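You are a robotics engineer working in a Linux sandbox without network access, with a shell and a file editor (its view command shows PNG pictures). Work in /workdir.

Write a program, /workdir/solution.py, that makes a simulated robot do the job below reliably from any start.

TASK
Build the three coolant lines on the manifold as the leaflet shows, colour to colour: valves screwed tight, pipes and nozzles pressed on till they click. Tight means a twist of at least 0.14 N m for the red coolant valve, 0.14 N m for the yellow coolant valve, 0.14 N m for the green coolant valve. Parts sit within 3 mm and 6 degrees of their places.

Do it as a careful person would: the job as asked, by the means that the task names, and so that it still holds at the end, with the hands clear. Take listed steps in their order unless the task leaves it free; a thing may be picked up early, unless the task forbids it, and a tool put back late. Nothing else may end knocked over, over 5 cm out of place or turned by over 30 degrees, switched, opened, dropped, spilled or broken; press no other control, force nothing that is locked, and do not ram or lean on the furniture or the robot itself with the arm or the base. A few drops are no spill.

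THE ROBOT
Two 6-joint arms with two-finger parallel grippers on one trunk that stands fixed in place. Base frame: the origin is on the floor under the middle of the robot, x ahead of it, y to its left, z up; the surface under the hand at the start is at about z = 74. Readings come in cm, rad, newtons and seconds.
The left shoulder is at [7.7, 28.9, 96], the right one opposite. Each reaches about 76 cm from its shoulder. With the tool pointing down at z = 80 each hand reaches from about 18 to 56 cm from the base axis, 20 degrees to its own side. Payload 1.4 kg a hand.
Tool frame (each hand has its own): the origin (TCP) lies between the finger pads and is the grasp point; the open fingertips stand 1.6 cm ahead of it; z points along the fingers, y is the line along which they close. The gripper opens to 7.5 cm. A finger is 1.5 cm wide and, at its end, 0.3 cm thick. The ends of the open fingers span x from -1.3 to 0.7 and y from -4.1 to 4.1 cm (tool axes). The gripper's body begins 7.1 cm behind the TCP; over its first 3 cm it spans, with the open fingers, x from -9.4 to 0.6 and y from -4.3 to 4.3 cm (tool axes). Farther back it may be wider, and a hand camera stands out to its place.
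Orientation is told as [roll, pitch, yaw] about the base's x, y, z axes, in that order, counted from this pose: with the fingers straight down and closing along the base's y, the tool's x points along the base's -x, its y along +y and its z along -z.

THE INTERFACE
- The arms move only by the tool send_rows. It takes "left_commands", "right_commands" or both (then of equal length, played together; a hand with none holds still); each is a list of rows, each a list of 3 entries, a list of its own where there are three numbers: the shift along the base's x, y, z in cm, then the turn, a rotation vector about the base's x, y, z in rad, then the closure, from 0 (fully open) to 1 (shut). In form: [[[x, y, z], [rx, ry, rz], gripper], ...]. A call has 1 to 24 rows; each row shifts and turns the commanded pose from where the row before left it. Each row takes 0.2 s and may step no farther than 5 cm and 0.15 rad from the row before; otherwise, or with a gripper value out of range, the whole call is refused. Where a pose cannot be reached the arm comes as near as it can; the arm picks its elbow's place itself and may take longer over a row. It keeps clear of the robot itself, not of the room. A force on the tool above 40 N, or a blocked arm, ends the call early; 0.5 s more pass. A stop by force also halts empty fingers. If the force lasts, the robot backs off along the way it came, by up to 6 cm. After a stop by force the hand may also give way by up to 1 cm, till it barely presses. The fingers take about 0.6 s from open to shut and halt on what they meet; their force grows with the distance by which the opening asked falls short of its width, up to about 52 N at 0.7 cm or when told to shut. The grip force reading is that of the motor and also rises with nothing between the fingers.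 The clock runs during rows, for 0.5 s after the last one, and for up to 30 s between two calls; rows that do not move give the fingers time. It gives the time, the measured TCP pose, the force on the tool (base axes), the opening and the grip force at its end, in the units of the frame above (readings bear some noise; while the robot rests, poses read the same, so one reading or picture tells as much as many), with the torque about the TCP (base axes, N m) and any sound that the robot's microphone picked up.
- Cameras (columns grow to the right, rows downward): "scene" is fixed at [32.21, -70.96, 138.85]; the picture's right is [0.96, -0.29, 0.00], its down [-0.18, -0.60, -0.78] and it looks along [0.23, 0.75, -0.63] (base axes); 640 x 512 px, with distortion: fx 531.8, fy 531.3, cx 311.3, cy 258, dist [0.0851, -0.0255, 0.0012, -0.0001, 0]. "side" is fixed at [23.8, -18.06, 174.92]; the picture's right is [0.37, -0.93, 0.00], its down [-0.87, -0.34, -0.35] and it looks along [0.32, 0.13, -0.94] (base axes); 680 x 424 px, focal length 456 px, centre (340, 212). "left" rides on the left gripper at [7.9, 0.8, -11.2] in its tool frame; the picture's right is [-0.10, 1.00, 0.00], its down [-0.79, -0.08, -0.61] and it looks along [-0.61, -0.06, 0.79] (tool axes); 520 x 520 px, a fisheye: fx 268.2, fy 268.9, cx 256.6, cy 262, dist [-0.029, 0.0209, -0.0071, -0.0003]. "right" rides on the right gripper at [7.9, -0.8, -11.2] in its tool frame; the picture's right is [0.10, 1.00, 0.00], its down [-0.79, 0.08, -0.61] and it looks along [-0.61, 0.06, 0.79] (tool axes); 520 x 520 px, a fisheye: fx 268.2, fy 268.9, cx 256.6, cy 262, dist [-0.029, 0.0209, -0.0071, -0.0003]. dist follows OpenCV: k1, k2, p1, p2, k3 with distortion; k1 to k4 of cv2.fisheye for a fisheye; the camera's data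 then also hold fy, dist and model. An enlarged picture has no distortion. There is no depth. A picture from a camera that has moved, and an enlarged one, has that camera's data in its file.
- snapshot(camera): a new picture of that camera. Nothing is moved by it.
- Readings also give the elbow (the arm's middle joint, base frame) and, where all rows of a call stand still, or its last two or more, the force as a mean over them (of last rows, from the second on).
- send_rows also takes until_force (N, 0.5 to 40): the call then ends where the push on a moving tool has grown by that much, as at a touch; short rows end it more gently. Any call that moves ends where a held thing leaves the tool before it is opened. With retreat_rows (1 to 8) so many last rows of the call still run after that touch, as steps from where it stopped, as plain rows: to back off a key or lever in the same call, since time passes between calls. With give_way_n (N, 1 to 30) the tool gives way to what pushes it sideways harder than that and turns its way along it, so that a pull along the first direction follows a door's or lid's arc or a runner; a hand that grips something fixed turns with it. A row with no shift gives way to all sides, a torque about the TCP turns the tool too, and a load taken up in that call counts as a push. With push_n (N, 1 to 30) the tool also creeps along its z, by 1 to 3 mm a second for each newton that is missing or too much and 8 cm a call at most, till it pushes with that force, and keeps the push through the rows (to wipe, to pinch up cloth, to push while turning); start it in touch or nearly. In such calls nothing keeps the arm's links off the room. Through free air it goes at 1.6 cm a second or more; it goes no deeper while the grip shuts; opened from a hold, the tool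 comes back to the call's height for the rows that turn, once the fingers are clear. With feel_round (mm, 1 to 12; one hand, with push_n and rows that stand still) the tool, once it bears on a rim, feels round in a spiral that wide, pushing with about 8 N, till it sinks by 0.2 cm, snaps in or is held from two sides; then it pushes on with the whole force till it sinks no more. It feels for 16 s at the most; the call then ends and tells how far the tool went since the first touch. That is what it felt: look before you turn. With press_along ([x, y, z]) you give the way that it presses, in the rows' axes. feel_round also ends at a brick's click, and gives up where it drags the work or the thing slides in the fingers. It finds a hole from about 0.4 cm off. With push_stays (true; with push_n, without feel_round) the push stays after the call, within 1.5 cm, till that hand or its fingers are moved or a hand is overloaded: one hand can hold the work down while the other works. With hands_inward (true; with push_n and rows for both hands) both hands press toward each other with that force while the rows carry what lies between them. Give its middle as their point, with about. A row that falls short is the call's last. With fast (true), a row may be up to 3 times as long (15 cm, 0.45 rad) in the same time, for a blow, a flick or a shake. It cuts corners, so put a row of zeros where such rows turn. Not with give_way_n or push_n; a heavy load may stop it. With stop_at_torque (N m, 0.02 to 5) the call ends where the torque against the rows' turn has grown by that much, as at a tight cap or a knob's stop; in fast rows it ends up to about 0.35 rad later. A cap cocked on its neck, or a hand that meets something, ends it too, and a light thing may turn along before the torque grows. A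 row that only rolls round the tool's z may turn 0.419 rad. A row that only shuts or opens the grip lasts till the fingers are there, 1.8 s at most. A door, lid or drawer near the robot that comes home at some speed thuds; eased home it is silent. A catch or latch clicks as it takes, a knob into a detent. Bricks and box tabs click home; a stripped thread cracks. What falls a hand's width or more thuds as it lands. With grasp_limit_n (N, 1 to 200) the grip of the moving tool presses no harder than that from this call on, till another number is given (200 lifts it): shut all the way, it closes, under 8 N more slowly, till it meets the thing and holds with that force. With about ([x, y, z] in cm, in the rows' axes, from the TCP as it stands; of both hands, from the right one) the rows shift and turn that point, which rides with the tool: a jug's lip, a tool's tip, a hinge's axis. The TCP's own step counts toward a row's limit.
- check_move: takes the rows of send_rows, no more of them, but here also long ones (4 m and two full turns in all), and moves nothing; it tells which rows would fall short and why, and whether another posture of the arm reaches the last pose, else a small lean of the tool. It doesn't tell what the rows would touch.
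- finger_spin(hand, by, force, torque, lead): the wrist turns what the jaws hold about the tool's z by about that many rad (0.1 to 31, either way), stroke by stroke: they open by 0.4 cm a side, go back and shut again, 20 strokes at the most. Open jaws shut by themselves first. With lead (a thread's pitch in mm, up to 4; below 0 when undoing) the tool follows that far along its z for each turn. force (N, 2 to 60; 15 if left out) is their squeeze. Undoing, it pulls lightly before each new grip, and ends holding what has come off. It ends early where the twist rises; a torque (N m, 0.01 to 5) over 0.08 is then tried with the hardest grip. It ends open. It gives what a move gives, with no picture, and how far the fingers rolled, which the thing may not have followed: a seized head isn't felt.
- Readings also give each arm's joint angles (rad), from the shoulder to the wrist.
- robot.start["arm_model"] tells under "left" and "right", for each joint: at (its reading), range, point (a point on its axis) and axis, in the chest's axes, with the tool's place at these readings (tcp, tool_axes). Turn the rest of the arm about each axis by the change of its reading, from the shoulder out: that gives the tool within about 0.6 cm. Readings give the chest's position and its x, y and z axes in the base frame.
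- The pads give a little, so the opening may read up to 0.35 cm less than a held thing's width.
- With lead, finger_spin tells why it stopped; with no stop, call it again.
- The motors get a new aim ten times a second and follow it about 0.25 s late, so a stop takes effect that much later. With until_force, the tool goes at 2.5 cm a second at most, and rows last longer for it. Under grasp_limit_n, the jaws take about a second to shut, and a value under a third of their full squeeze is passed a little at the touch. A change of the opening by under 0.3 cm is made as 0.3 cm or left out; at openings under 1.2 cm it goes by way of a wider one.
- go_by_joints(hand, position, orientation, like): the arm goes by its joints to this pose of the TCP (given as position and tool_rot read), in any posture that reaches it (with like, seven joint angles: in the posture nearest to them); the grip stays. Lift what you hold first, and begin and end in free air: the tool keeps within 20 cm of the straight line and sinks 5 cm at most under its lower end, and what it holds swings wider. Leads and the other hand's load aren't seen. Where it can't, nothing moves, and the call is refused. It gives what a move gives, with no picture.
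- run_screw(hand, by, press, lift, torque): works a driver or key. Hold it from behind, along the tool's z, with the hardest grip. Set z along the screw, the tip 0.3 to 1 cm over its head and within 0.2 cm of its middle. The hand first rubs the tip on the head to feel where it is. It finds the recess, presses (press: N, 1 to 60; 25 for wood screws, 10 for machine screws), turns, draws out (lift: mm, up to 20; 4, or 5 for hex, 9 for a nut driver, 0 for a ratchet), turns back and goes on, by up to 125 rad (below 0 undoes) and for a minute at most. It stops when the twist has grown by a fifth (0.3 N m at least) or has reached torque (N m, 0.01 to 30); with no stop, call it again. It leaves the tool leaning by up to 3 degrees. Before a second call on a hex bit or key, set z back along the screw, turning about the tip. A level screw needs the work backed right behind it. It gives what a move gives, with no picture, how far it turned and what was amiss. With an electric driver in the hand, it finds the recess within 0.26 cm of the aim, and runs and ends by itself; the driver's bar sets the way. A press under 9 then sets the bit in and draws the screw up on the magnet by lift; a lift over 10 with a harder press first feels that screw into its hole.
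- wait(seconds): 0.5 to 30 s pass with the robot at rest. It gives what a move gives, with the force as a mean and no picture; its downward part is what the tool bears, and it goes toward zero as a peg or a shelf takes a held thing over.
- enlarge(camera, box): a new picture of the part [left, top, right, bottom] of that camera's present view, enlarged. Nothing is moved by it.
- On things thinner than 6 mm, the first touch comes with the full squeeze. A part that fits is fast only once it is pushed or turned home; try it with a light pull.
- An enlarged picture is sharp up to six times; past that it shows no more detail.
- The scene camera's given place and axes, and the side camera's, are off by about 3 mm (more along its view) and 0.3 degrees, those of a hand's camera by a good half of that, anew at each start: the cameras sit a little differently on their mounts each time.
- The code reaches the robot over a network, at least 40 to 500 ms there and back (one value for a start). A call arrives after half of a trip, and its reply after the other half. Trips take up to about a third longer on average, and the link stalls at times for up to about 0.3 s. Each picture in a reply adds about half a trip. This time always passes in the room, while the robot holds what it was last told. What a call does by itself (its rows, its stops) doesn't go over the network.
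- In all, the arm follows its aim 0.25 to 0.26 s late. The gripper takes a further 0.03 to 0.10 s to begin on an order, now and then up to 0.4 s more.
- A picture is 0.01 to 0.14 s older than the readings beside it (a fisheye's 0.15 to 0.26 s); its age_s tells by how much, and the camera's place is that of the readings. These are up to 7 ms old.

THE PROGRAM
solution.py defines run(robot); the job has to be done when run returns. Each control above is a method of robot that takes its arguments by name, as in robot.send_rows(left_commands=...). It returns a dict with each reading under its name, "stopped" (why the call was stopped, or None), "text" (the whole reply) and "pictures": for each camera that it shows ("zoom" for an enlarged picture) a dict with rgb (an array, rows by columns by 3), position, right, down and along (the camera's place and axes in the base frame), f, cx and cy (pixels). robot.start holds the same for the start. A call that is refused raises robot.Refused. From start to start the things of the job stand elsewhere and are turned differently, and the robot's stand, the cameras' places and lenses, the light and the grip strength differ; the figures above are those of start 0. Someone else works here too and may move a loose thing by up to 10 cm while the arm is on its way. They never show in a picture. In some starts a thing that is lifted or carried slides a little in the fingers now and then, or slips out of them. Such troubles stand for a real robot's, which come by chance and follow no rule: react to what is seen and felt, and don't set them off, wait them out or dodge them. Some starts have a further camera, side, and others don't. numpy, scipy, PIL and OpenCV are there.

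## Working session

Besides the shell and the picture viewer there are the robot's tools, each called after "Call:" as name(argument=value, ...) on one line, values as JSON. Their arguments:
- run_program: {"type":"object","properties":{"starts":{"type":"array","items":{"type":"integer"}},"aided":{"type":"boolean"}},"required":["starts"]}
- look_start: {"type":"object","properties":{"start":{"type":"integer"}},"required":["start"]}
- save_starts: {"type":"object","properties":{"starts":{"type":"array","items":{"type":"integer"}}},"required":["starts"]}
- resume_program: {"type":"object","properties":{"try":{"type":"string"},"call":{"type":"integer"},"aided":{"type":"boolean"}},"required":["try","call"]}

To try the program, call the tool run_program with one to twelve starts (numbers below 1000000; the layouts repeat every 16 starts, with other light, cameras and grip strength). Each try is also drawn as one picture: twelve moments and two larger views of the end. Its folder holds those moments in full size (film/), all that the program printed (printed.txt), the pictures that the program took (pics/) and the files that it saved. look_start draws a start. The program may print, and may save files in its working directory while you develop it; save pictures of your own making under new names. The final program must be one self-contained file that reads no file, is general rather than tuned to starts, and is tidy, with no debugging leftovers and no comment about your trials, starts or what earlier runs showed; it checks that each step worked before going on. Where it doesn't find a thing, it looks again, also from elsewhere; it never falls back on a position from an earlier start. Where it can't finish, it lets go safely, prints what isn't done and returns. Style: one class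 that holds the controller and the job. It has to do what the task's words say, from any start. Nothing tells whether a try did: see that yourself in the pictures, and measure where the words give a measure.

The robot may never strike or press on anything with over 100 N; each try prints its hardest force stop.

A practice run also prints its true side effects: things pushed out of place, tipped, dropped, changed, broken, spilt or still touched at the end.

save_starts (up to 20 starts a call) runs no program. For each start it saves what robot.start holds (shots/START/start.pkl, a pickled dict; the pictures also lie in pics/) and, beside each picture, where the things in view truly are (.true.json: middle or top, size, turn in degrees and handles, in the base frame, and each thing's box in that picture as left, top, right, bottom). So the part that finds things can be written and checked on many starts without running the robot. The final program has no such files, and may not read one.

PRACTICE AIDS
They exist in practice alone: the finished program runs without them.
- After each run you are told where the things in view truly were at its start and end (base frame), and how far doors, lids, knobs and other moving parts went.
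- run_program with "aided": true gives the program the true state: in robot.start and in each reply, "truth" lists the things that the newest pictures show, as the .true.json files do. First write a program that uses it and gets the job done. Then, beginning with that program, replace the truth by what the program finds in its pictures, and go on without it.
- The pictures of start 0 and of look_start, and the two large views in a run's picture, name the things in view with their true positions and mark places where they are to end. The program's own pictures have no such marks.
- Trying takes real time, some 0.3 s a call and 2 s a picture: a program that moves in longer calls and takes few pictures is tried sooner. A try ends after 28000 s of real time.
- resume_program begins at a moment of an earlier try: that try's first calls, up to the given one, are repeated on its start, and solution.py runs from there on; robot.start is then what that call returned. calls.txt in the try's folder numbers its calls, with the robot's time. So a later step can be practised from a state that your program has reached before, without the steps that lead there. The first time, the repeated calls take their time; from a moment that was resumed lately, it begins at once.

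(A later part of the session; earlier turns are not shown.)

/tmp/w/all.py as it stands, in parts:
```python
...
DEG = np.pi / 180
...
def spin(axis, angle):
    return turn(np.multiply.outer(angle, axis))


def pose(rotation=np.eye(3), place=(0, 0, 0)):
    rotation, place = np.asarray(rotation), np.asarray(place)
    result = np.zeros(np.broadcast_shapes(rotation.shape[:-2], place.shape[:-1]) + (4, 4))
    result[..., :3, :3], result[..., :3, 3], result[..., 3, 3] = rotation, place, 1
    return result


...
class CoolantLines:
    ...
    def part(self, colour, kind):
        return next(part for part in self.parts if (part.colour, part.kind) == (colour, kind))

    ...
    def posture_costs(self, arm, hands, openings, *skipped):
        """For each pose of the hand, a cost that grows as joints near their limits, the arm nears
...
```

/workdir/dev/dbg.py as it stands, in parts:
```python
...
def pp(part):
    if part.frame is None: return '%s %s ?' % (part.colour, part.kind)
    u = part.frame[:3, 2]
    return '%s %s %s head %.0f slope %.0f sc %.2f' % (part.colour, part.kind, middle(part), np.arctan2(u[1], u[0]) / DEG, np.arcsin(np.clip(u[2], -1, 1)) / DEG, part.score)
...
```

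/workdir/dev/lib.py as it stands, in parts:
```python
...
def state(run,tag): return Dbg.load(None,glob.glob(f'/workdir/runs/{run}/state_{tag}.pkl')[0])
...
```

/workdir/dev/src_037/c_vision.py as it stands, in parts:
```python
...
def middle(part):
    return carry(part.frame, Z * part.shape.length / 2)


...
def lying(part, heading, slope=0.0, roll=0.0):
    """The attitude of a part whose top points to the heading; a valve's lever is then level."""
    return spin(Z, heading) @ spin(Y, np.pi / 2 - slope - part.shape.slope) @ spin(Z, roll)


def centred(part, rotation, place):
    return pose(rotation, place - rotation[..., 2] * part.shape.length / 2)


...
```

```bash
cd /workdir; grep -n -E "STEP|RAKE|rake|TROUBLE|SAVED|PICK|replan|PUT|check_place" runs/037_start163/log.txt | grep -A40 "handy_pick green valve" | cut -c1-230 | head -50; ls runs/043_start179/v03[3-9]* runs/043_start179/v04*; ls shots/3/pics
```

```text
73: 293.0 STEP 9 handy_pick green valve [28.39 28.08  1.35] head -130 slope 1 sc 0.91 cpu 99
74: 293.0 RAKE green valve [28.39 28.08  1.35] head -130 slope 1 sc 0.91
75: 293.0 rake plan right cost -10.4 stroke 5.00 way [-0.5  -0.87] tip [-0.78  1.49  1.71] lean 63 [  6.  84.  42.  -2.  31. -57.]
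77: 306.1 check_place [-0.06 -0.02 -0.65] green valve [28.33 28.07  0.7 ] head -130 slope 1 sc 0.74
81: 318.3 check_place [1.5  2.68 0.99] green valve [28.33 28.14  1.69] head -130 slope 0 sc 0.87
82: 318.3 raked green valve [28.33 28.14  1.69] head -130 slope 0 sc 0.87
83: 318.3 RAKE green valve [28.33 28.14  1.69] head -130 slope 0 sc 0.87
84: 318.3 rake plan right cost -8.0 stroke 3.19 way [-1.  0.] tip [2.   1.24 3.16] lean 60 [-2. 80. 39.  5. 23. 17.]
86: 337.0 check_place [-0.   -0.15 -0.36] green valve [28.33 28.    1.34] head -130 slope -0 sc 0.91
89: 349.4 check_place [-0.91 -0.69  0.  ] green valve [25.51 27.31  1.34] head -123 slope -0 sc 0.92
90: 349.4 raked green valve [25.51 27.31  1.34] head -123 slope -0 sc 0.92
91: 349.4 RAKE green valve [25.51 27.31  1.34] head -123 slope -0 sc 0.92
92: 349.4 rake plan right cost -11.5 stroke 4.78 way [-0.87 -0.5 ] tip [2.19 2.18 2.82] lean 72 [  6.  82.  51. -18.  35. -46.]
95: 361.2 check_place [ 0.05 -0.17 -0.11] green valve [25.56 27.13  1.23] head -123 slope -0 sc 0.67
99: 377.9 check_place [ 0.81 -1.28  0.03] green valve [23.89 24.42  1.26] head -71 slope 0 sc 0.81
100: 377.9 raked green valve [23.89 24.42  1.26] head -71 slope 0 sc 0.81
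101: 377.9 RAKE green valve [23.89 24.42  1.26] head -71 slope 0 sc 0.81
102: 377.9 rake plan right cost -9.3 stroke 5.00 way [-1.  0.] tip [3.09 0.78 1.29] lean 45 [  3.  82.  37.  26.  26. -71.]
105: 394.6 TROUBLE green valve RuntimeError('it is no longer where it was seen')
106: 407.3 SAVED 10 at call 287
107: 407.3 STEP 10 handy_pick green nozzle [ 15.27 -16.39   1.48] head 99 slope 5 sc 0.90 cpu 143
109: 408.4 PICK green nozzle [ 15.27 -16.39   1.48] head 99 slope 5 sc 0.90 right cost 2.0 open 3.8 w 2.9 foot [-2.4 -0.   0.7] slant -90 lean 5 q [-54.  46.  92.  46.  -4.  72.]
111: 421.6 check_place [ 0.11  0.   -0.12] green nozzle [ 15.38 -16.38   1.36] head 99 slope 5 sc 0.88
112: 421.6 replan right cost 2.4 open 3.8 w 2.9 foot [-2.4  -0.    1.05] slant -90 lean 5 q [-54.  46.  91.  46.  -4.  72.]
114: 425.6 check_place [-0.01  0.04  0.07] green nozzle [ 15.36 -16.34   1.43] head 99 slope 5 sc 0.86
115: 425.6 replan right cost 2.3 open 3.8 w 2.9 foot [-2.4  -0.    1.05] slant -90 lean 5 q [-54.  46.  91.  46.  -4.  72.]
120: 455.4 PUT green nozzle [-20.97  30.02   1.55] head -0 slope 5 sc 0.86
121: 456.5 SAVED 11 at call 333
122: 456.5 STEP 11 handy_pick green valve [23.89 24.3   1.21] head -71 slope 0 sc 0.86 cpu 156
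123: 456.5 RAKE green valve [23.89 24.3   1.21] head -71 slope 0 sc 0.86
124: 456.5 rake plan right cost -9.1 stroke 5.00 way [-0.97  0.26] tip [2.62 0.93 1.28] lean 42 [  2.  81.  36.  29.  22. -69.]
127: 468.9 TROUBLE green valve RuntimeError('it is no longer where it was seen')
128: 482.7 STEP 12 handy_pick green valve ? cpu 164
130: 483.8 RAKE green valve [23.89 24.3   1.21] head -71 slope 1 sc 0.86
131: 483.8 rake plan right cost -9.1 stroke 5.00 way [-1.  0.] tip [3.15 2.06 1.22] lean 53 [  4.  81.  41.  14.  29. -55.]
134: 503.3 check_place [0.03 0.07 0.09] green valve [23.93 24.38  1.3 ] head -71 slope 0 sc 0.51
138: 520.5 check_place [-1.59 -0.2   0.06] green valve [19.34 24.18  1.36] head -71 slope 1 sc 0.70
139: 520.5 raked green valve [19.34 24.18  1.36] head -71 slope 1 sc 0.70
141: 520.5 PICK green valve [19.34 24.18  1.36] head -71 slope 1 sc 0.70 right cost 6.5 open 4.1 w 2.3 foot [-3.   -0.    1.05] slant -90 lean 24 q [  4.  74.  40.  47.  12. -63.]
143: 540.6 check_place [-0.05 -0.1   0.02] green valve [19.29 24.08  1.38] head -71 slope 0 sc 0.83
144: 540.6 replan right cost 6.6 open 4.1 w 2.3 foot [-3.    0.    1.05] slant -90 lean 24 q [  3.  74.  41.  46.  12. -63.]
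147: 545.0 check_place [ 0.04 -0.02 -0.18] green valve [19.33 24.06  1.2 ] head -69 slope -3 sc 0.64
148: 545.0 replan right cost 10.6 open 3.2 w 1.4 foot [0.54 0.   0.95] slant 100 lean 25 q [ -1.  65.  57.  40.  16. 113.]
150: 570.8 TROUBLE green valve RuntimeError('the fingers missed it')
151: 576.5 SAVED 13 at call 406
152: 576.5 STEP 13 mount red valve [-30.14  26.93   1.44] head -74 slope -0 sc 0.83 cpu 198
153: 577.6 PICK red valve [-30.14  26.93   1.44] head -74 slope -0 sc 0.83 left cost 1.0 open 5.0 w 3.2 foot [ 2.68 -0.44  2.  ] slant 60 lean 30 q [-63.  56.  83.  57. -23.  53.]
155: 587.3 check_place [ 0.05 -0.22  0.12] red valve [-30.09  26.71   1.55] head -75 slope 0 sc 0.89
156: 587.3 replan left cost 1.0 open 5.0 w 3.2 foot [ 2.68 -0.44  1.75] slant 60 lean 30 q [-63.  56.  84.  56. -23.  53.]
158: 591.8 check_place [ 0.06  0.   -0.02] red valve [-30.04  26.71   1.53] head -75 slope 0 sc 0.87
runs/043_start179/v0346_072_right_m.jpg
runs/043_start179/v0346_073_side_m.jpg
runs/043_start179/v0346_074_scene_m.jpg
runs/043_start179/v0360_075_right_m.jpg
runs/043_start179/v0360_076_side_m.jpg
runs/043_start179/v0360_077_scene_m.jpg
runs/043_start179/v0360_078_right_green.jpg
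runs/043_start179/v0360_079_side_green.jpg
runs/043_start179/v0360_080_scene_green.jpg
runs/043_start179/v0374_081_right_m.jpg
runs/043_start179/v0374_082_side_m.jpg
runs/043_start179/v0374_083_scene_m.jpg
runs/043_start179/v0389_084_right_m.jpg
runs/043_start179/v0389_085_side_m.jpg
runs/043_start179/v0389_086_scene_m.jpg
runs/043_start179/v0389_087_right_green.jpg
runs/043_start179/v0389_088_side_green.jpg
runs/043_start179/v0389_089_scene_green.jpg
runs/043_start179/v0402_090_right_m.jpg
runs/043_start179/v0402_091_side_m.jpg
runs/043_start179/v0402_092_scene_m.jpg
runs/043_start179/v0427_093_right_m.jpg
runs/043_start179/v0427_094_side_m.jpg
runs/043_start179/v0427_095_scene_m.jpg
runs/043_start179/v0438_096_right_m.jpg
runs/043_start179/v0438_097_side_m.jpg
runs/043_start179/v0438_098_scene_m.jpg
runs/043_start179/v0438_099_right_green.jpg
runs/043_start179/v0438_100_side_green.jpg
runs/043_start179/v0438_101_scene_green.jpg
runs/043_start179/v0453_102_right_m.jpg
runs/043_start179/v0453_103_side_m.jpg
runs/043_start179/v0453_104_scene_m.jpg
runs/043_start179/v0468_105_right_m.jpg
runs/043_start179/v0468_106_side_m.jpg
runs/043_start179/v0468_107_scene_m.jpg
runs/043_start179/v0468_108_right_green.jpg
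runs/043_start179/v0468_109_side_green.jpg
runs/043_start179/v0468_110_scene_green.jpg
000_left.json
000_left.png
000_left.true.json
000_right.json
000_right.png
000_right.true.json
000_scene.json
000_scene.png
000_scene.true.json
000_side.json
000_side.png
000_side.true.json
```

View /workdir/shots/3/pics/000_scene.png

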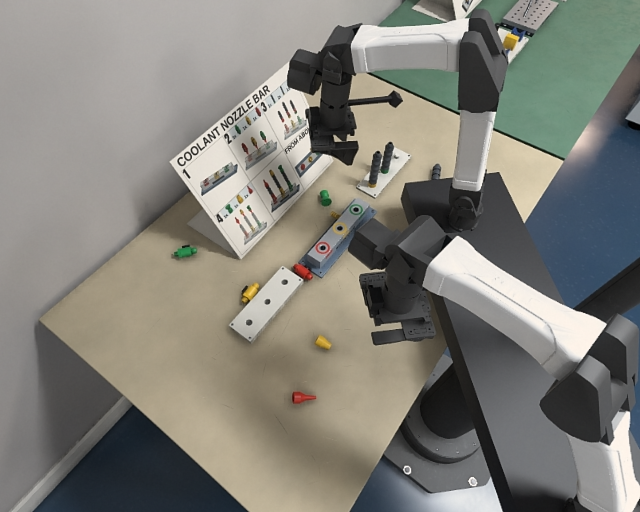

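```bash
cd /workdir; cat dev/mo.py; python3 dev/mo.py 3 500 runs/043_start179/v0346_07{2,3,4}* runs/043_start179/v0374_08{1,2,3}* runs/043_start179/v0453_10{2,3,4}*; sed -n 95,145p runs/043_start179/log.txt | grep -E "measure|settle" | cut -c1-220
```

```text
import sys,cv2,numpy as np,glob
# mo.py cols width files... -> dev/a.png
cols,w=int(sys.argv[1]),int(sys.argv[2]); ims=[]
for f in sys.argv[3:]:
    im=cv2.imread(f); k=w/im.shape[1]; im=cv2.resize(im,None,fx=k,fy=k,interpolation=cv2.INTER_AREA if k<1 else cv2.INTER_LINEAR)[:,:w]
    cv2.putText(im,f.split('/')[-2][-10:]+'/'+f.split('/')[-1][:-4] if '/' in f else f[:-4],(3,14),0,.45,(0,255,255),1); ims.append(im)
rows=[]
for i in range(0,len(ims),cols):
    r=ims[i:i+cols]; h=max(x.shape[0] for x in r)
    r=[cv2.copyMakeBorder(x,0,h-x.shape[0],0,w-x.shape[1],0) for x in r]; r+=[0*r[0]]*(cols-len(r)); rows.append(np.hstack(r))
cv2.imwrite('/workdir/dev/a.png',np.vstack(rows))
 346.2 measure right ['right', 'side', 'scene'] False fix 0.0 0.0 own 0.48 hand [ 0.29  0.24  0.68  0.02 -0.05  0.35] [('green', 'valve', np.float64(188.0), np.float64(0.46))]
 353.5 settle 5 [-0.01  0.11  0.07  0.54 -0.18 -0.08]
 360.4 measure right ['right', 'side', 'scene'] False fix 0.0 0.0 own 0.52 hand [ 0.07 -0.34 -0.18 -0.41  0.14 -0.09] [('green', 'valve', np.float64(100.0), np.float64(0.25))]
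 374.9 measure right ['right', 'side', 'scene'] False fix 0.0 0.0 own 0.70 hand [-0.06  0.28  0.2   0.36 -0.12  0.16] [('green', 'valve', np.float64(101.0), np.float64(0.37))]
 382.2 settle 5 [ 0.07 -0.03  0.03  0.38 -0.25  0.02]
 389.0 measure right ['right', 'side', 'scene'] False fix 0.0 0.0 own 0.53 hand [-0.12  0.23 -0.09  0.26  0.18  0.23] [('green', 'valve', np.float64(80.0), np.float64(0.29))]
 402.1 measure right ['right', 'side', 'scene'] False fix 0.0 0.0 own 0.60 hand [ 0.08  0.23  0.24  0.32 -0.18  0.04] [('green', 'valve', np.float64(107.0), np.float64(0.36))]
 427.3 measure right ['right', 'side', 'scene'] False fix 0.0 0.0 own 0.71 hand [ 0.27  0.   -0.1  -0.26  0.32 -0.02] [('green', 'valve', np.float64(204.0), np.float64(0.51))]
 431.5 settle 2 [ 0.01  0.    0.12 -0.52 -0.05  0.  ]
 438.4 measure right ['right', 'side', 'scene'] False fix 0.0 0.0 own 0.17 hand [ 0.09 -0.43 -0.23 -0.47  0.02 -0.23] [('green', 'valve', np.float64(51.0), np.float64(0.13))]
 453.2 measure right ['right', 'side', 'scene'] False fix 0.0 0.0 own 0.00 hand [0. 0. 0. 0. 0. 0.] [('green', 'valve', np.float64(124.0), np.float64(0.35))]
 460.7 settle 5 [ 0.2   0.15  0.28 -0.09 -0.29  0.18]
 468.6 measure right ['right', 'side', 'scene'] False fix 0.0 0.0 own 0.36 hand [-0.12  0.14 -0.05  0.17  0.06  0.3 ] [('green', 'valve', np.float64(107.0), np.float64(0.28))]
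```

View /workdir/dev/a.png

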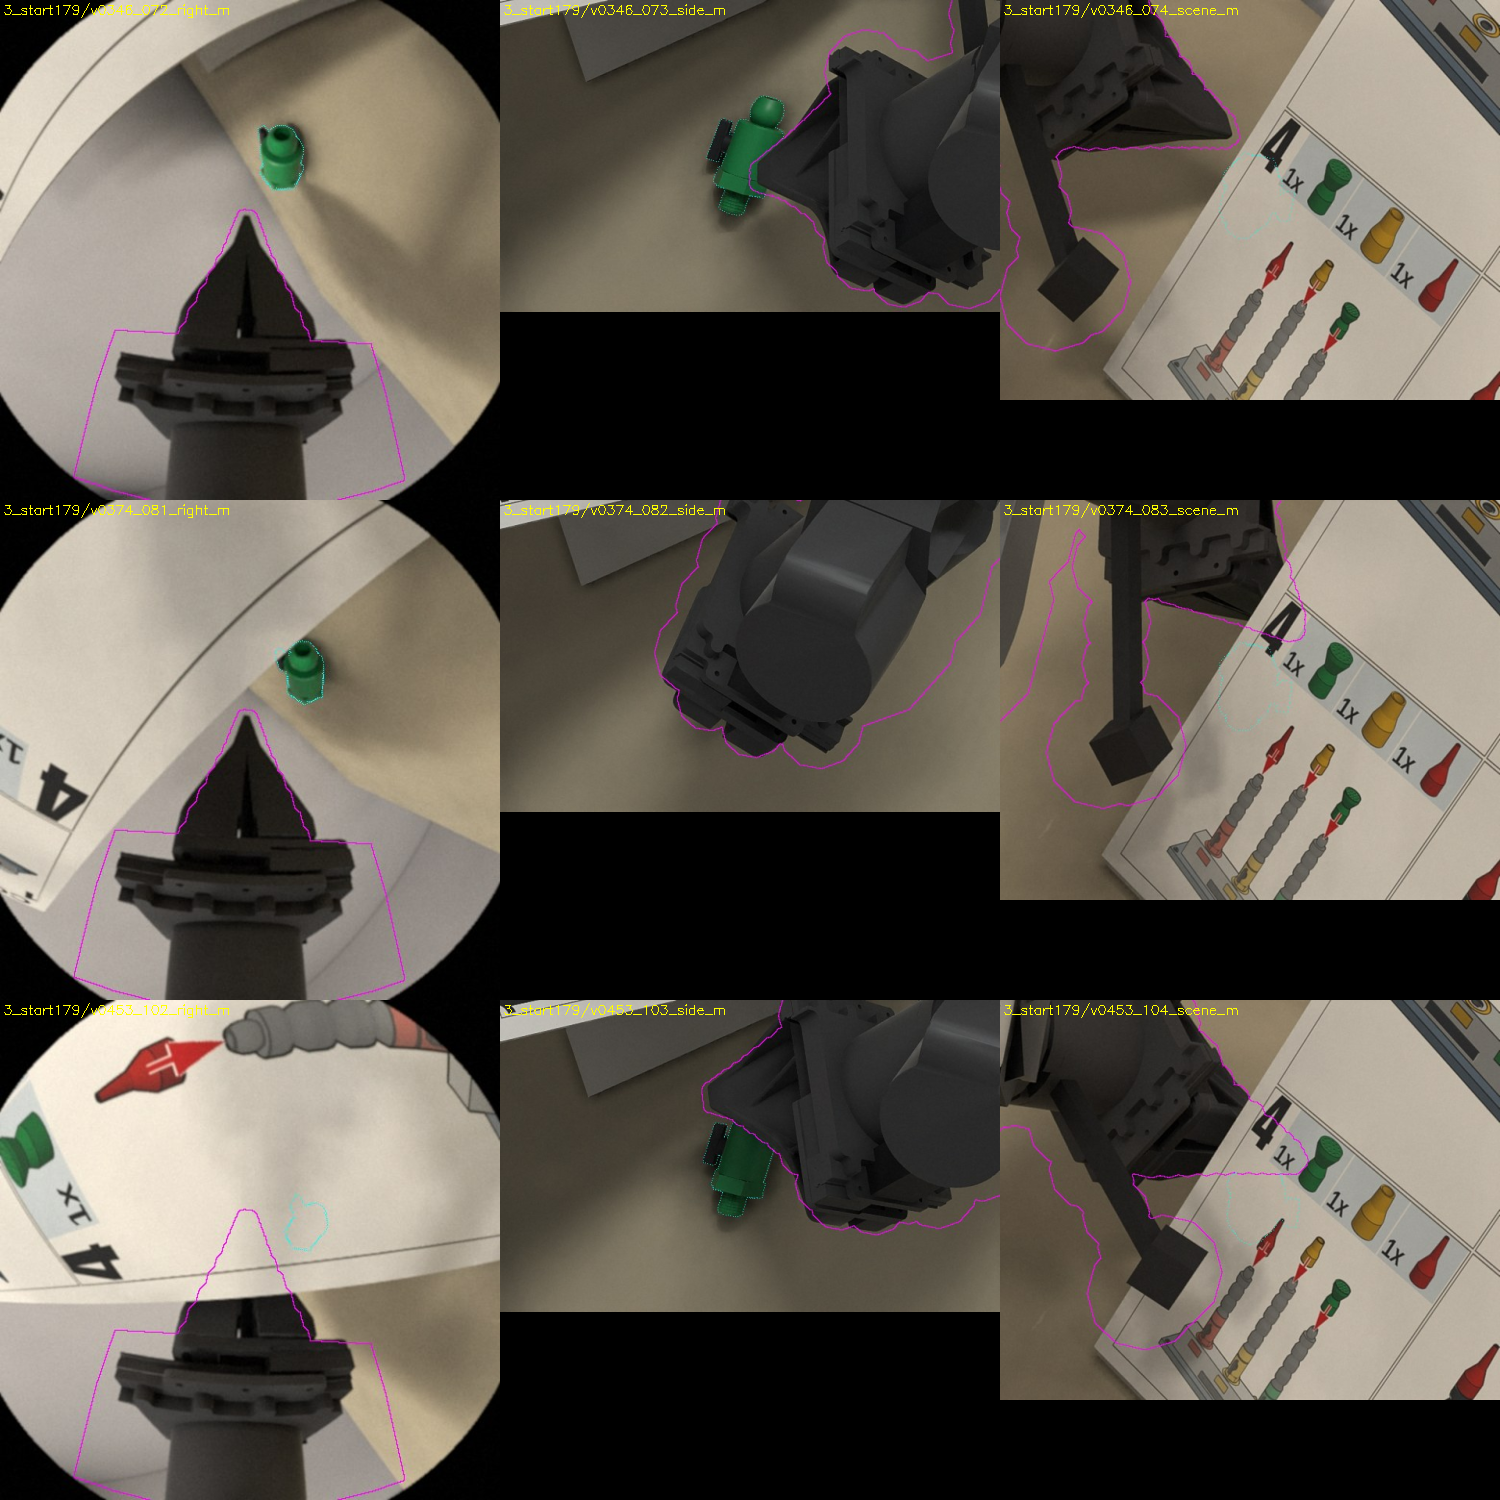

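```bash
cd /workdir/dev; cat > t22.py <<'E'
from lib import *
job=state('043_start179','09'); p=job.part('green','valve'); print(pp(p)); p.frame=centred(p,lying(p,-130*DEG),np.array([28.3,28.1,1.2])); print(pp(p))
arm=job.arms['right']; print(arm.root[:3,3], job.leaflet[:3,3], np.arctan2(job.leaflet[1,0],job.leaflet[0,0])/DEG)
c=middle(p)
for depth,off in ((0.3,0),(1.0,0),(1.0,1.0)):
  for op in (5.0,):
    print('depth',depth,'off',off,'open',op)
    azs=np.arange(-40,61,10)
    print('      ',azs)
    for lean in range(25,66,5):
        row=[]
        for az in azs:
            best=np.inf
            for roll in (-20,-10,0,10,20):
                R=spin(Z,az*DEG)@spin(Y,np.pi-lean*DEG)@spin(Z,roll*DEG)
                h=pose(R,c+off*p.frame[:3,2]-depth*R[:,2])
                k=job.posture_costs(arm,h[None],op,p)[0]
                best=min(best,k+abs(roll)/20)
            row.append(best)
        print(lean,np.array(row))
E
python3 t22.py; sed -n 1,200p src/c_vision.py
```

```text
green valve [28.26 28.21  1.76] head -131 slope 5 sc 0.92
green valve [28.3 28.1  1.2] head -130 slope 0 sc 0.92
[-24.81 -14.66  21.99] [16.25 -0.25  0.  ] 1.3214285714285714
depth 0.3 off 0 open 5.0
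       [-40 -30 -20 -10   0  10  20  30  40  50  60]
25 [inf inf inf inf inf inf inf inf inf inf inf]
30 [inf inf inf inf inf inf inf inf inf inf inf]
35 [inf inf inf inf inf inf inf inf inf inf inf]
40 [inf inf inf inf inf inf inf inf inf inf inf]
45 [inf inf inf inf inf inf inf inf inf inf inf]
50 [inf inf inf inf inf inf inf inf inf inf inf]
55 [inf inf inf inf inf inf inf inf inf inf inf]
60 [inf inf inf inf inf inf inf inf inf inf inf]
65 [inf inf inf inf inf inf inf inf inf inf inf]
depth 1.0 off 0 open 5.0
       [-40 -30 -20 -10   0  10  20  30  40  50  60]
25 [inf inf inf inf inf inf inf inf inf inf inf]
30 [inf inf inf inf inf inf inf inf inf inf inf]
35 [inf inf inf inf inf inf inf inf inf inf inf]
40 [inf inf inf inf inf inf inf inf inf inf inf]
45 [inf inf inf inf inf inf inf inf inf inf inf]
50 [inf inf inf inf inf inf inf inf inf inf inf]
55 [inf inf inf inf inf inf inf inf inf inf inf]
60 [inf inf inf inf inf inf inf inf inf inf inf]
65 [inf inf inf inf inf inf inf inf inf inf inf]
depth 1.0 off 1.0 open 5.0
       [-40 -30 -20 -10   0  10  20  30  40  50  60]
25 [inf inf inf inf inf inf inf inf inf inf inf]
30 [inf inf inf inf inf inf inf inf inf inf inf]
35 [inf inf inf inf inf inf inf inf inf inf inf]
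40 [inf inf inf inf inf inf inf inf inf inf inf]
45 [inf inf inf inf inf inf inf inf inf inf inf]
50 [inf inf inf inf inf inf inf inf inf inf inf]
55 [inf inf inf inf inf inf inf inf inf inf inf]
60 [inf inf inf inf inf inf inf inf inf inf inf]
65 [inf inf inf inf inf inf inf inf inf inf inf]

# ---------------------------------------------------------------- pictures

def given_pose(picture):
    u, _, v = np.linalg.svd(np.array([picture['right'], picture['down'], picture['along']]).T)
    return pose(u @ v, picture['position'])


def make_view(picture, frame, camera):
    return Record(camera=camera, frame=frame, image=np.float32(picture['rgb']),
                  focal=np.array([picture['f'], picture.get('fy', picture['f'])]),
                  centre=np.array([picture['cx'], picture['cy']]), model=picture.get('model'),
                  dist=picture.get('dist'), hidden=np.zeros(picture['rgb'].shape[:2], np.uint8))


def shrunk(view, factor):
    image = cv2.resize(view.image, None, fx=factor, fy=factor, interpolation=cv2.INTER_AREA)
    hidden = cv2.resize(view.hidden, image.shape[1::-1], interpolation=cv2.INTER_NEAREST)
    return Record(**{**vars(view), 'image': image, 'hidden': hidden, 'focal': view.focal * factor,
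                     'centre': (view.centre + 0.5) * factor - 0.5})


def distortion(view, square):
    k = view.dist
    terms = k[:4] if view.model == 'fisheye' else (k[0], k[1], k[4], 0)
    return 1 + square * (terms[0] + square * (terms[1] + square * (terms[2] + square * terms[3])))


def tangential(view, flat):
    x, y, (p, q) = flat[..., 0], flat[..., 1], view.dist[2:4]
    return np.stack([2 * p * x * y + q * (3 * x * x + y * y), p * (x * x + 3 * y * y) + 2 * q * x * y], -1)


def project(view, points):
    local = (points - view.frame[:3, 3]) @ view.frame[:3, :3]
    if view.model == 'fisheye':
        angle = np.minimum(np.arctan2(length(local[..., :2]), local[..., 2]), 1.6)[..., None]
        flat = unit(local[..., :2]) * angle * distortion(view, angle ** 2)
    else:
        flat = np.clip(local[..., :2] / np.maximum(local[..., 2:], 0.05), -8, 8)
        if view.model:
            flat = np.clip(flat, -1.2, 1.2)
            flat = flat * distortion(view, length(flat)[..., None] ** 2) + tangential(view, flat)
    return flat * view.focal + view.centre


def sight(view, pixels):
    """Unit rays through the pixels."""
    flat = seen = (pixels - view.centre) / view.focal
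    for _ in range(6 if view.model else 0):
        skew = 0 if view.model == 'fisheye' else tangential(view, flat)
        flat = (seen - skew) / distortion(view, length(flat)[..., None] ** 2)
    size = length(flat)[..., None]
    angle = size if view.model == 'fisheye' else np.arctan(size)
    return np.concatenate([unit(flat) * np.sin(angle), np.cos(angle)], -1) @ view.frame[:3, :3].T


def at_height(view, pixels, height):
    eye, rays = view.frame[:3, 3], sight(view, pixels)
    return eye + rays * (height - eye[2]) / np.minimum(rays[..., 2:], -1e-3)


def pixels_per_cm(view, point):
    ray = unit(point - view.frame[:3, 3])
    across = unit(np.cross(ray, view.frame[:3, 1]))
    steps = project(view, point + 0.1 * np.array([across, np.cross(ray, across)])) - project(view, point)
    return 10 * length(steps).mean()


def in_sight(view, pixels, covered=None, border=4):
    """Whether the pixels lie in the picture and are not covered (by the robot, if nothing is named)."""
    size = np.array(view.hidden.shape[::-1])
    inside = ((pixels >= border) & (pixels <= size - 1 - border)).all(-1)
    if view.model == 'fisheye':
        inside &= length((pixels - view.centre) / view.focal) < 0.97
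    return inside & (sample(view.hidden if covered is None else covered, pixels) == 0)


def grown(layer, radius):
    width = 2 * int(np.clip(round(radius), 1, 25)) + 1
    return cv2.dilate(layer, cv2.getStructuringElement(cv2.MORPH_ELLIPSE, (width, width)))


def sample(layer, pixels):
    spots = np.clip(np.rint(pixels), 0, np.array(layer.shape[1::-1]) - 1).astype(int)
    return layer[spots[..., 1], spots[..., 0]]


def fill(layer, pixels, value=1):
    hull = cv2.convexHull(np.float32(np.clip(pixels, -1e4, 1e4)))
    cv2.fillConvexPoly(layer, np.int32(np.rint(hull * 16)), value, shift=4)


def fill_ahead(view, layer, points):
    """Fills the outline of those points that lie ahead of the camera."""
    ahead = points[unit(points - view.frame[:3, 3]) @ view.frame[:3, 2] > 0.3]
    if len(ahead) > 2:
        fill(layer, project(view, ahead))


def tone(rgb, name):
    """How strongly colours show the named paint; shading changes the coloured ones but little."""
    r, g, b = rgb[..., 0], rgb[..., 1], rgb[..., 2]
    if name == 'red':
        return (r - np.maximum(g, b)) / (r + 8)
    if name == 'yellow':
        return (np.minimum(r, g) - b - np.maximum(0.6 * r - g, 0)) / (np.maximum(r, g) + 8)
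    if name == 'green':
        return 1.3 * (g - np.maximum(r, b)) / (g + 8)
    if name == 'blue':
        return 2.5 * (b - r) / (b + r + 8)
    if name == 'white':
        return 0.6 * np.log(b + 20)
    return -0.6 * np.log((r + g) / 2 + 20)


def paint_map(image, colour):
    """From 0 to 1, whether each pixel shows a part of this colour."""
    tones = tone(image, colour)
    table = np.clip(np.percentile(tones[::4, ::4], 80), 0.08, 0.3)
    level = {'red': 0.42, 'yellow': 0.25 + 0.75 * table, 'green': 0.27}[colour]
    return np.clip((tones - level) * 6 + 0.5, 0, 1)


def dark_map(image):
    """From 0 to 1, whether each pixel shows the dark grey of a pipe or a lever."""
    table = np.percentile(image[::4, ::4].reshape(-1, 3), 65, axis=0) + 1
    relative = image / table
    plain = np.clip(3 - 6 * np.ptp(relative, axis=-1) / (relative.max(-1) + 0.1), 0, 1)
    dark = np.clip((0.62 - relative[..., 0]) * 5 + 0.5, 0, 1)
    cool = np.clip((relative[..., 2] + 0.05) / (relative[..., 0] + 0.05) * 8 - 8, 0, 1)
    return dark * np.maximum(cool * plain, np.clip(2.5 - 10 * relative[..., 0], 0, 1))


def behind_fixtures(points, eye):
    way = eye - points + 1e-9
    covered = np.zeros(points.shape[:-1], bool)
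    for low, high in FIXTURES:
        a, b = (np.add(low, 0.06) - points) / way, (np.subtract(high, 0.06) - points) / way
        enter, leave = np.minimum(a, b).max(-1), np.maximum(a, b).min(-1)
        covered |= (np.maximum(enter, 0) < leave) & (enter < 1)
    return covered


def draw_part(view, shape, frame):
    """A picture of the numbers (from 1) of the part's pieces, and each piece's corners in it."""
    layer = np.zeros(view.hidden.shape, np.uint8)
    solids = [carry(frame, vertices) for _, vertices in shape.solids]
    outlines = [project(view, vertices) for vertices in solids]
    for i in np.argsort([-length(vertices.mean(0) - view.frame[:3, 3]) for vertices in solids]):
        fill(layer, outlines[i], int(i) + 1)
    return layer, solids, outlines


def silhouette(view, part, border):
    layer = np.uint8(draw_part(view, part.shape, part.frame)[0] > 0)
    return grown(layer, border * pixels_per_cm(view, middle(part))) if layer.any() else layer


def part_outline(view, part, covered):
    """Points where the part's paint ends as seen in the view: places, inward normals and tones."""
    layer, solids, outlines = draw_part(view, part.shape, part.frame)
    paints = np.array(['none'] + [paint for paint, _ in part.shape.solids])
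    step = max(0.12 * pixels_per_cm(view, middle(part)), 2)
    found = []
    for i, (vertices, pixels) in enumerate(zip(solids, outlines)):
        hull = cv2.convexHull(np.float32(pixels), returnPoints=False)[:, 0]
        hull = np.r_[hull, hull[0]]
        sides = np.diff(pixels[hull], axis=0)
        run = np.r_[0, np.cumsum(length(sides))]
        marks = np.arange(step / 2, min(run[-1], 400 * step), step)
        k = np.searchsorted(run, marks) - 1
        share = ((marks - run[k]) / (run[k + 1] - run[k]))[:, None]
        points = vertices[hull[k]] * (1 - share) + vertices[hull[k + 1]] * share
        spots, inward = project(view, points), unit(sides[k] @ [[0, 1], [-1, 0]])
        inward *= np.sign(np.sum((pixels.mean(0) - spots) * inward, 1))[:, None]
        inner, outer = (paints[sample(layer, spots + side * inward)] for side in (2, -2.5))
        paint = paints[i + 1]
        keep = (inner == paint) & ((outer == 'none') | (outer == 'grey') & (paint == 'own'))
        found.append((points[keep], inward[keep],
                      np.full(keep.sum(), part.colour if paint == 'own' else 'grey', 'U6')))
    points, inward, tones = (np.concatenate(column) for column in zip(*found))
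    keep = in_sight(view, project(view, points), covered) & ~behind_fixtures(points, view.frame[:3, 3])
    return points[keep], inward[keep], tones[keep]


def fixture_outline(view, covered):
    """The fixtures' edges that the view shows: places, inward normals and tones."""
    edges, eye = FIXED, view.frame[:3, 3]
    pixels, back = project(view, edges.points), unit(eye - edges.points)
    along = project(view, edges.points + 0.01 * np.cross(edges.inward, edges.faces)) - pixels
    inward = unit(along @ [[0, 1], [-1, 0]])
    inward *= np.sign(np.sum((project(view, edges.points + 0.01 * edges.inward) - pixels) * inward, 1))[:, None]
    keep = (np.sum(back * edges.faces, 1) > 0.15) & (~edges.rims | (np.sum(back * edges.inward, 1) > 0))
    keep &= in_sight(view, pixels, covered) & ~behind_fixtures(edges.points, eye)
    return edges.points[keep], inward[keep], edges.tones[keep]


def outlines_in(view, bodies, parts):
    """The outline of each body, less what the robot and the other parts cover."""
```

```bash
cd /workdir/dev; sed -n 200,485p src/c_vision.py
```

```text
    """The outline of each body, less what the robot and the other parts cover."""
    eye = view.frame[:3, 3]
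    covers = [(part, silhouette(view, part, 0.15)) for part in parts]
    result = []
    for body in bodies:
        covered = view.hidden * (body.holder != view.camera)
        for part, cover in covers:
            if body is FIXED or length(middle(part) - eye) < length(middle(body) - eye) - 1e-6:
                covered = covered | cover
        result.append(fixture_outline(view, covered) if body is FIXED else part_outline(view, body, covered))
    return result


def match_edges(view, points, inward, tones, reach):
    """Seeks each edge along its normal. Gives its offset (px), whether it is there, and the
    offset's change per cm of the point's shift."""
    pixels, steps = project(view, points), np.arange(-reach - 4, reach + 4.1, 0.5)
    line = pixels[:, None] + steps[:, None] * inward[:, None]
    across = (inward @ [[0, 1], [-1, 0]])[:, None]
    colours = sum(cv2.remap(view.image, np.float32(line + side * across), None, cv2.INTER_LINEAR,
                            borderMode=cv2.BORDER_REPLICATE) for side in (-1, 0, 1)) / 3
    profile = np.zeros(line.shape[:2])
    for name in set(tones):
        profile[tones == name] = tone(colours[tones == name], name)
    slope = 2 * gaussian_filter1d(profile, 2.0, axis=1, order=1)
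    peak = np.argmax(slope[:, 8:-8] * np.exp(-0.5 * (steps[8:-8] / reach) ** 2), axis=1) + 8
    rows = np.arange(len(peak))
    for _ in range(2):
        peak += np.sign(slope[rows, peak + 1] - slope[rows, peak - 1]).astype(int) * (
            np.maximum(slope[rows, peak + 1], slope[rows, peak - 1]) > slope[rows, peak])
    a, b, c = (slope[rows, peak + k] for k in (-1, 0, 1))
    there = (b >= np.maximum(a, c)) & (b > 0.018)
    offset = steps[peak] + there * 0.25 * (a - c) / np.minimum(a - 2 * b + c, -1e-9)
    change = project(view, points[:, None] + 1e-3 * np.eye(3)) - pixels[:, None]
    return offset, there, np.sum(change * inward[:, None], -1) / 1e-3


def solve_robustly(rows, values, stiffness, pull):
    """Least squares that discounts outliers, with a Gaussian prior. Gives the step and its
    covariance. Neighbouring edge points err alike, so each counts for less."""
    step = np.zeros(rows.shape[1])
    for width in (8, 4, 2, 1.5, 1.5):
        weights = 0.25 / (1 + ((values - rows @ step) / width) ** 2)
        covariance = np.linalg.inv(rows.T @ (rows * weights[:, None]) + stiffness)
        step = covariance @ (rows.T @ (values * weights) + stiffness @ pull)
    return step, covariance


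def middle(part):
    return carry(part.frame, Z * part.shape.length / 2)


def freedom(things, spread, pivot):
    """An unknown twist about the pivot that moves these views and parts together."""
    return Record(things=things, spread=spread, pivot=pivot, twist=np.zeros(6))


def adjust(views, bodies, freedoms, parts, reach):
    """Spends the freedoms on laying the bodies' outlines on the edges in the views, which are
    sought up to reach (cm) away; blur may widen or narrow each outline a little. Leaves with each
    freedom its twist and the spread that is left, and with each body and view the count and the
    share of its edge points that were found."""
    blurs, size = np.eye(len(views) * len(bodies)), 6 * len(freedoms)
    stiffness = block_diag(*[np.linalg.inv(each.spread) for each in freedoms], blurs)
    for scale in (1, 0.6, 0.3, 0.1, 0.1):
        rows, values, (found, sought) = [stiffness[:0]], [[]], np.zeros((2, len(views), len(bodies)))
        for v, view in enumerate(views):
            for b, (points, inward, tones) in enumerate(outlines_in(view, bodies, parts)):
                if not len(points):
                    continue
                distance = np.median(length(points - view.frame[:3, 3]))
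                pixels = int(np.clip(scale * reach * view.focal[0] / distance, 3, 30))
                offset, there, change = match_edges(view, points, inward, tones, pixels)
                noise = np.hypot(0.3 + 0.1 * (pixels - 3), 0.015 * length(change))
                row = [np.c_[change, np.cross(points - each.pivot, change)]
                       * (among(bodies[b], each.things) - among(view, each.things)) for each in freedoms]
                row.append(np.tile(blurs[v * len(bodies) + b], (len(points), 1)))
                rows.append((np.hstack(row) / noise[:, None])[there])
                values.append((offset / noise)[there])
                found[v, b], sought[v, b] = np.sum(there & (np.abs(offset) < 2.5 * noise)), len(points)
        pull = -np.concatenate([each.twist for each in freedoms] + [0 * blurs[0]])
        steps, covariance = solve_robustly(np.vstack(rows), np.concatenate(values), stiffness, pull)
        for each, step in zip(freedoms, steps[:size].reshape(-1, 6)):
            for thing in each.things:
                thing.frame = moved(thing.frame, step, each.pivot)
            each.twist, each.pivot = each.twist + step, each.pivot + step[:3]
    for i, each in enumerate(freedoms):
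        each.left = covariance[6 * i:6 * i + 6, 6 * i:6 * i + 6]
    for things, axis in ((bodies, 0), (views, 1)):
        for thing, count, total in zip(things, found.sum(axis), sought.sum(axis)):
            thing.found, thing.share = count, count / max(total, 25)


def rough_turn(view, parts, angle):
    """The rotation of the view, up to this angle, that lays the fixtures best on its edges."""
    points, inward, tones = outlines_in(view, [FIXED], parts)[0]
    if len(points) < 40:
        return np.zeros(3)
    ticks = np.arange(-angle, angle, 2 / view.focal[0]) * view.focal[0]
    shifts = np.stack(np.meshgrid(ticks, ticks), -1).reshape(-1, 1, 2)
    pixels, blurred, scores = project(view, points), cv2.GaussianBlur(view.image, (0, 0), 1.3), 0
    for name in set(tones):
        layer, own = tone(blurred, name), tones == name
        inner, outer = (sample(layer, pixels[own] + shifts + side * inward[own]) for side in (2, -2))
        scores = scores + np.clip(inner - outer, -0.1, 0.25).sum(1)
    centre = np.median(pixels, axis=0)
    seen, expected = sight(view, centre + shifts[scores.argmax(), 0]), sight(view, centre)
    return np.cross(seen, expected)


def spread_of(shifts, turns):
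    return np.diag(np.r_[np.broadcast_to(shifts, 3), np.broadcast_to(turns, 3)] ** 2)


def ring_maps(view, pixels):
    """For each port colour, its tone at the pixels; zero where they are out of sight."""
    colours = cv2.remap(view.image, np.float32(pixels), None, cv2.INTER_LINEAR)
    return {colour: np.float32(tone(colours, colour) * in_sight(view, pixels)) for colour in PORTS}


def find_ports(view, centre, size, height, headings):
    """Seeks the row of three coloured rings in a square of the level plane at this height. Gives
    the score and the bench's pose."""
    step = 0.15
    ticks = np.arange(-size, size, step)
    x, y = np.meshgrid(centre[0] + ticks, centre[1] + ticks, indexing='ij')
    maps = ring_maps(view, project(view, np.stack([x, y, np.full_like(x, height)], -1)))
    offsets = np.arange(-17, 18) * step
    radius = np.hypot(*np.meshgrid(offsets, offsets))
    bands = [np.float32(np.abs(radius - r) < 0.25) for r in (1.53, 0.6, 2.25)]
    for colour, layer in maps.items():
        ring, hole, outside = (cv2.filter2D(layer, -1, band / band.sum()) for band in bands)
        maps[colour] = np.pad(cv2.dilate(ring - np.maximum(hole, outside), np.ones((3, 3))), 60)
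    best = (0, None)
    for heading in headings:
        scores = []
        for colour, port in PORTS.items():
            i, j = 60 + np.rint(spin(Z, heading) @ port / step).astype(int)[:2]
            scores.append(maps[colour][i:i + len(ticks), j:j + len(ticks)])
        score = np.min(scores, axis=0) * 0.7 + np.sum(scores, axis=0) * 0.1
        spot = np.unravel_index(score.argmax(), score.shape)
        if score[spot] > best[0]:
            best = (score[spot], pose(spin(Z, heading), [x[spot], y[spot], height - PORT_HEIGHT]))
    return best


def find_leaflet(views):
    """The pose of the leaflet: its white face is sought against what lies around it."""
    ends = np.roll(LEAFLET, -1, axis=0)
    border = np.vstack([np.linspace(a, b, 14)[1:-1] for a, b in zip(LEAFLET, ends)])
    inward = np.repeat(unit(np.roll(ends - LEAFLET, -1, axis=0)), 12, axis=0)
    layers = [cv2.GaussianBlur(tone(view.image, 'white'), (0, 0), 0.8) for view in views]
    best = np.array([18, 0, 0.0])
    for span, counts in (((6, 18, 18 * DEG), (13, 37, 15)), ((1, 1, 2.5 * DEG), (9, 9, 9))):
        grid = best + np.array(list(product(*[np.linspace(-s, s, n) for s, n in zip(span, counts)])))
        frames, scores = pose(spin(Z, grid[:, 2]), grid * [1, 1, 0]), 0
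        for view, layer in zip(views, layers):
            inner, outer = (project(view, carry(frames, border + side * inward)) for side in (0.55, -0.55))
            contrast = np.clip(sample(layer, inner) - sample(layer, outer), -0.05, 0.15)
            scores = scores + np.sum(contrast * in_sight(view, inner) * in_sight(view, outer), 1)
        best = grid[scores.argmax()]
    return scores.max(), frames[scores.argmax()]


def lying(part, heading, slope=0.0, roll=0.0):
    """The attitude of a part whose top points to the heading; a valve's lever is then level."""
    return spin(Z, heading) @ spin(Y, np.pi / 2 - slope - part.shape.slope) @ spin(Z, roll)


def centred(part, rotation, place):
    return pose(rotation, place - rotation[..., 2] * part.shape.length / 2)


def attitudes(part):
    """The ways in which the part can rest, each with the height of its middle."""
    valve, half = part.kind == 'valve', part.shape.length / 2
    ways = [(lying(part, heading, slope, roll), part.shape.height + half * abs(slope) * 0.7)
            for heading in np.arange(0, 360, 10 if half > 3 else 15) * DEG
            for slope in (0, 16 * DEG, -16 * DEG) for roll in ((0, np.pi) if valve else (0,))]
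    for heading in np.arange(0, 360, 45 if valve else 360) * DEG:
        ways.append((spin(Z, heading), half + (0 if part.kind == 'nozzle' else 0.65)))
    if part.kind == 'nozzle':
        ways.append((spin(X, np.pi), half))
    return ways


def weigh(view, colour, unknown):
    """Marks where the view can't tell of this colour, and leaves with it the evidence for the
    colour and for dark paint: from -1 (not there) to 1 (there)."""
    view.unknown = unknown | view.hidden
    view.evidence = [np.float32((2 * layer - 1) * (view.unknown == 0))
                     for layer in (paint_map(view.image, colour), dark_map(view.image))]


def stencils(view, part):
    """Weights for the evidence maps that add up to 1 if the picture shows just this part."""
    layer = draw_part(view, part.shape, part.frame)[0]
    own = np.uint8([False] + [paint == 'own' for paint, _ in part.shape.solids])[layer]
    whole, width, pipe = np.uint8(layer > 0), 0.3 * pixels_per_cm(view, middle(part)), part.kind == 'pipe'
    layers = [(2.0 * own - grown(own, width)) * (2 if pipe else 1),
              whole - own - 0.5 * pipe * (grown(whole, width) - whole)]
    total = sum(np.abs(layer).sum() for layer in layers) + 1e-9
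    return [np.float32(layer / total) for layer in layers]


def likeness(view, part):
    """How like the part the view is, from -1 to 1, and the share of the part that it can tell of."""
    weights, axis = stencils(view, part), carry(part.frame, np.outer(part.shape.heights, Z))
    inside = in_sight(view, project(view, axis), 0 * view.hidden).mean()
    return inside * np.array([sum(np.sum(a * b) for a, b in zip(weights, view.evidence)),
                              sum(np.abs(a[view.unknown == 0]).sum() for a in weights)])


def find_lever(views, valve):
    """Turns the valve about its axis so that its lever covers the most black in the views."""
    turns = np.arange(-180, 180, 10) * DEG
    frames = valve.frame @ pose(spin(Z, turns))
    scores = -0.05 * turns ** 2 - 9 * (carry(frames, [0, LEVER[1][1], 3])[:, 2] < -0.3)
    lever = np.array([False] + [paint == 'black' for paint, _ in valve.shape.solids])
    for view in views:
        view = shrunk(view, min(1, 14 / pixels_per_cm(view, middle(valve))))
        brightness = view.image.max(-1)
        black = np.clip((0.52 - brightness / np.median(brightness)) * 6 + 0.5, 0, 1)
        evidence = (2 * black * (1 - paint_map(view.image, valve.colour)) - 1) * (view.hidden == 0)
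        evidence /= pixels_per_cm(view, middle(valve)) ** 2
        scores += [evidence[lever[draw_part(view, valve.shape, frame)[0]]].sum() for frame in frames]
    valve.frame = frames[scores.argmax()]


def placed(thing, frame):
    """A copy of the part or view at another pose."""
    return Record(**{**vars(thing), 'frame': frame})


def stains(view, least):
    """The middle pixels of the weighed colour's patches of at least this many cm2, largest first."""
    _, _, stats, centres = cv2.connectedComponentsWithStats(np.uint8(view.evidence[0] > 0))
    found = []
    for area, centre in zip(stats[1:, 4], centres[1:]):
        point = at_height(view, centre, 1.5) if area > 5 else None
        if point is not None and box_distance(point * [1, 1, 0] - 2.5 * Z, *TABLE) < -0.5:
            found.append((area / pixels_per_cm(view, point) ** 2, centre))
    return [centre for area, centre in sorted(found, key=lambda stain: -stain[0]) if least < area < 35]


def likely_poses(view, part, pixel, count=4):
    """The best few resting poses of the part whose colour covers about this pixel."""
    factor = min(1, 8 / pixels_per_cm(view, at_height(view, pixel, 1.2)))
    small = shrunk(view, factor)
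    pixel, slack, results = (pixel + 0.5) * factor - 0.5, 20, []
    evidence = [np.pad(cv2.resize(layer, None, fx=factor, fy=factor, interpolation=cv2.INTER_AREA), slack)
                for layer in view.evidence]
    for rotation, height in attitudes(part):
        anchor = rotation[:, 2] * (0.7 - part.shape.length / 2) * (part.kind == 'pipe')
        start = at_height(small, pixel, height + anchor[2])
        weights = stencils(small, placed(part, centred(part, rotation, start - anchor)))
        x, y, w, h = cv2.boundingRect(np.uint8((weights[0] != 0) | (weights[1] != 0)))
        if not w:
            continue
        scores = sum(cv2.matchTemplate(layer[y:y + h + 2 * slack, x:x + w + 2 * slack],
                                       weight[y:y + h, x:x + w], cv2.TM_CCORR)
                     for layer, weight in zip(evidence, weights))
        _, score, _, spot = cv2.minMaxLoc(scores)
        place = at_height(small, pixel + spot - slack, height + anchor[2]) - anchor
        results.append((score, centred(part, rotation, place)))
    chosen = []
    for score, frame in sorted(results, key=lambda result: -result[0]):
        if score > 0.25 and len(chosen) < count and all(
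                angle_between(frame[:3, 2], other[:3, 2]) > 25 * DEG for other in chosen):
            chosen.append(frame)
    return chosen


def fitted(views, part, frame, others):
    """A copy of the part, fitted to the views from this resting pose, with a score up to 1."""
    trial, views = placed(part, frame), [placed(view, view.frame) for view in views]
    spread = spread_of([0.5, 0.5, 0.25], [0.03, 0.03, 0.4] if abs(frame[2, 2]) > 0.9 else 0.15)
    slack = [freedom([view], spread_of(0.15, 1e-4), middle(trial)) for view in views[1:]]
    adjust(views, [trial], [freedom([trial], spread, middle(trial))] + slack, others, 0.45)
    if part.kind == 'valve':
        find_lever(views, trial)
        adjust(views, [trial], [freedom([trial], spread, middle(trial))] + slack, others, 0.3)
    scores, shares = np.transpose([likeness(view, trial) for view in views])
    trial.score = (0.5 * np.max(scores / np.maximum(shares, 0.8)) + 0.3 * scores.sum() / max(shares.sum(), 0.8)
                   + 0.2 * trial.share)
    return trial
```

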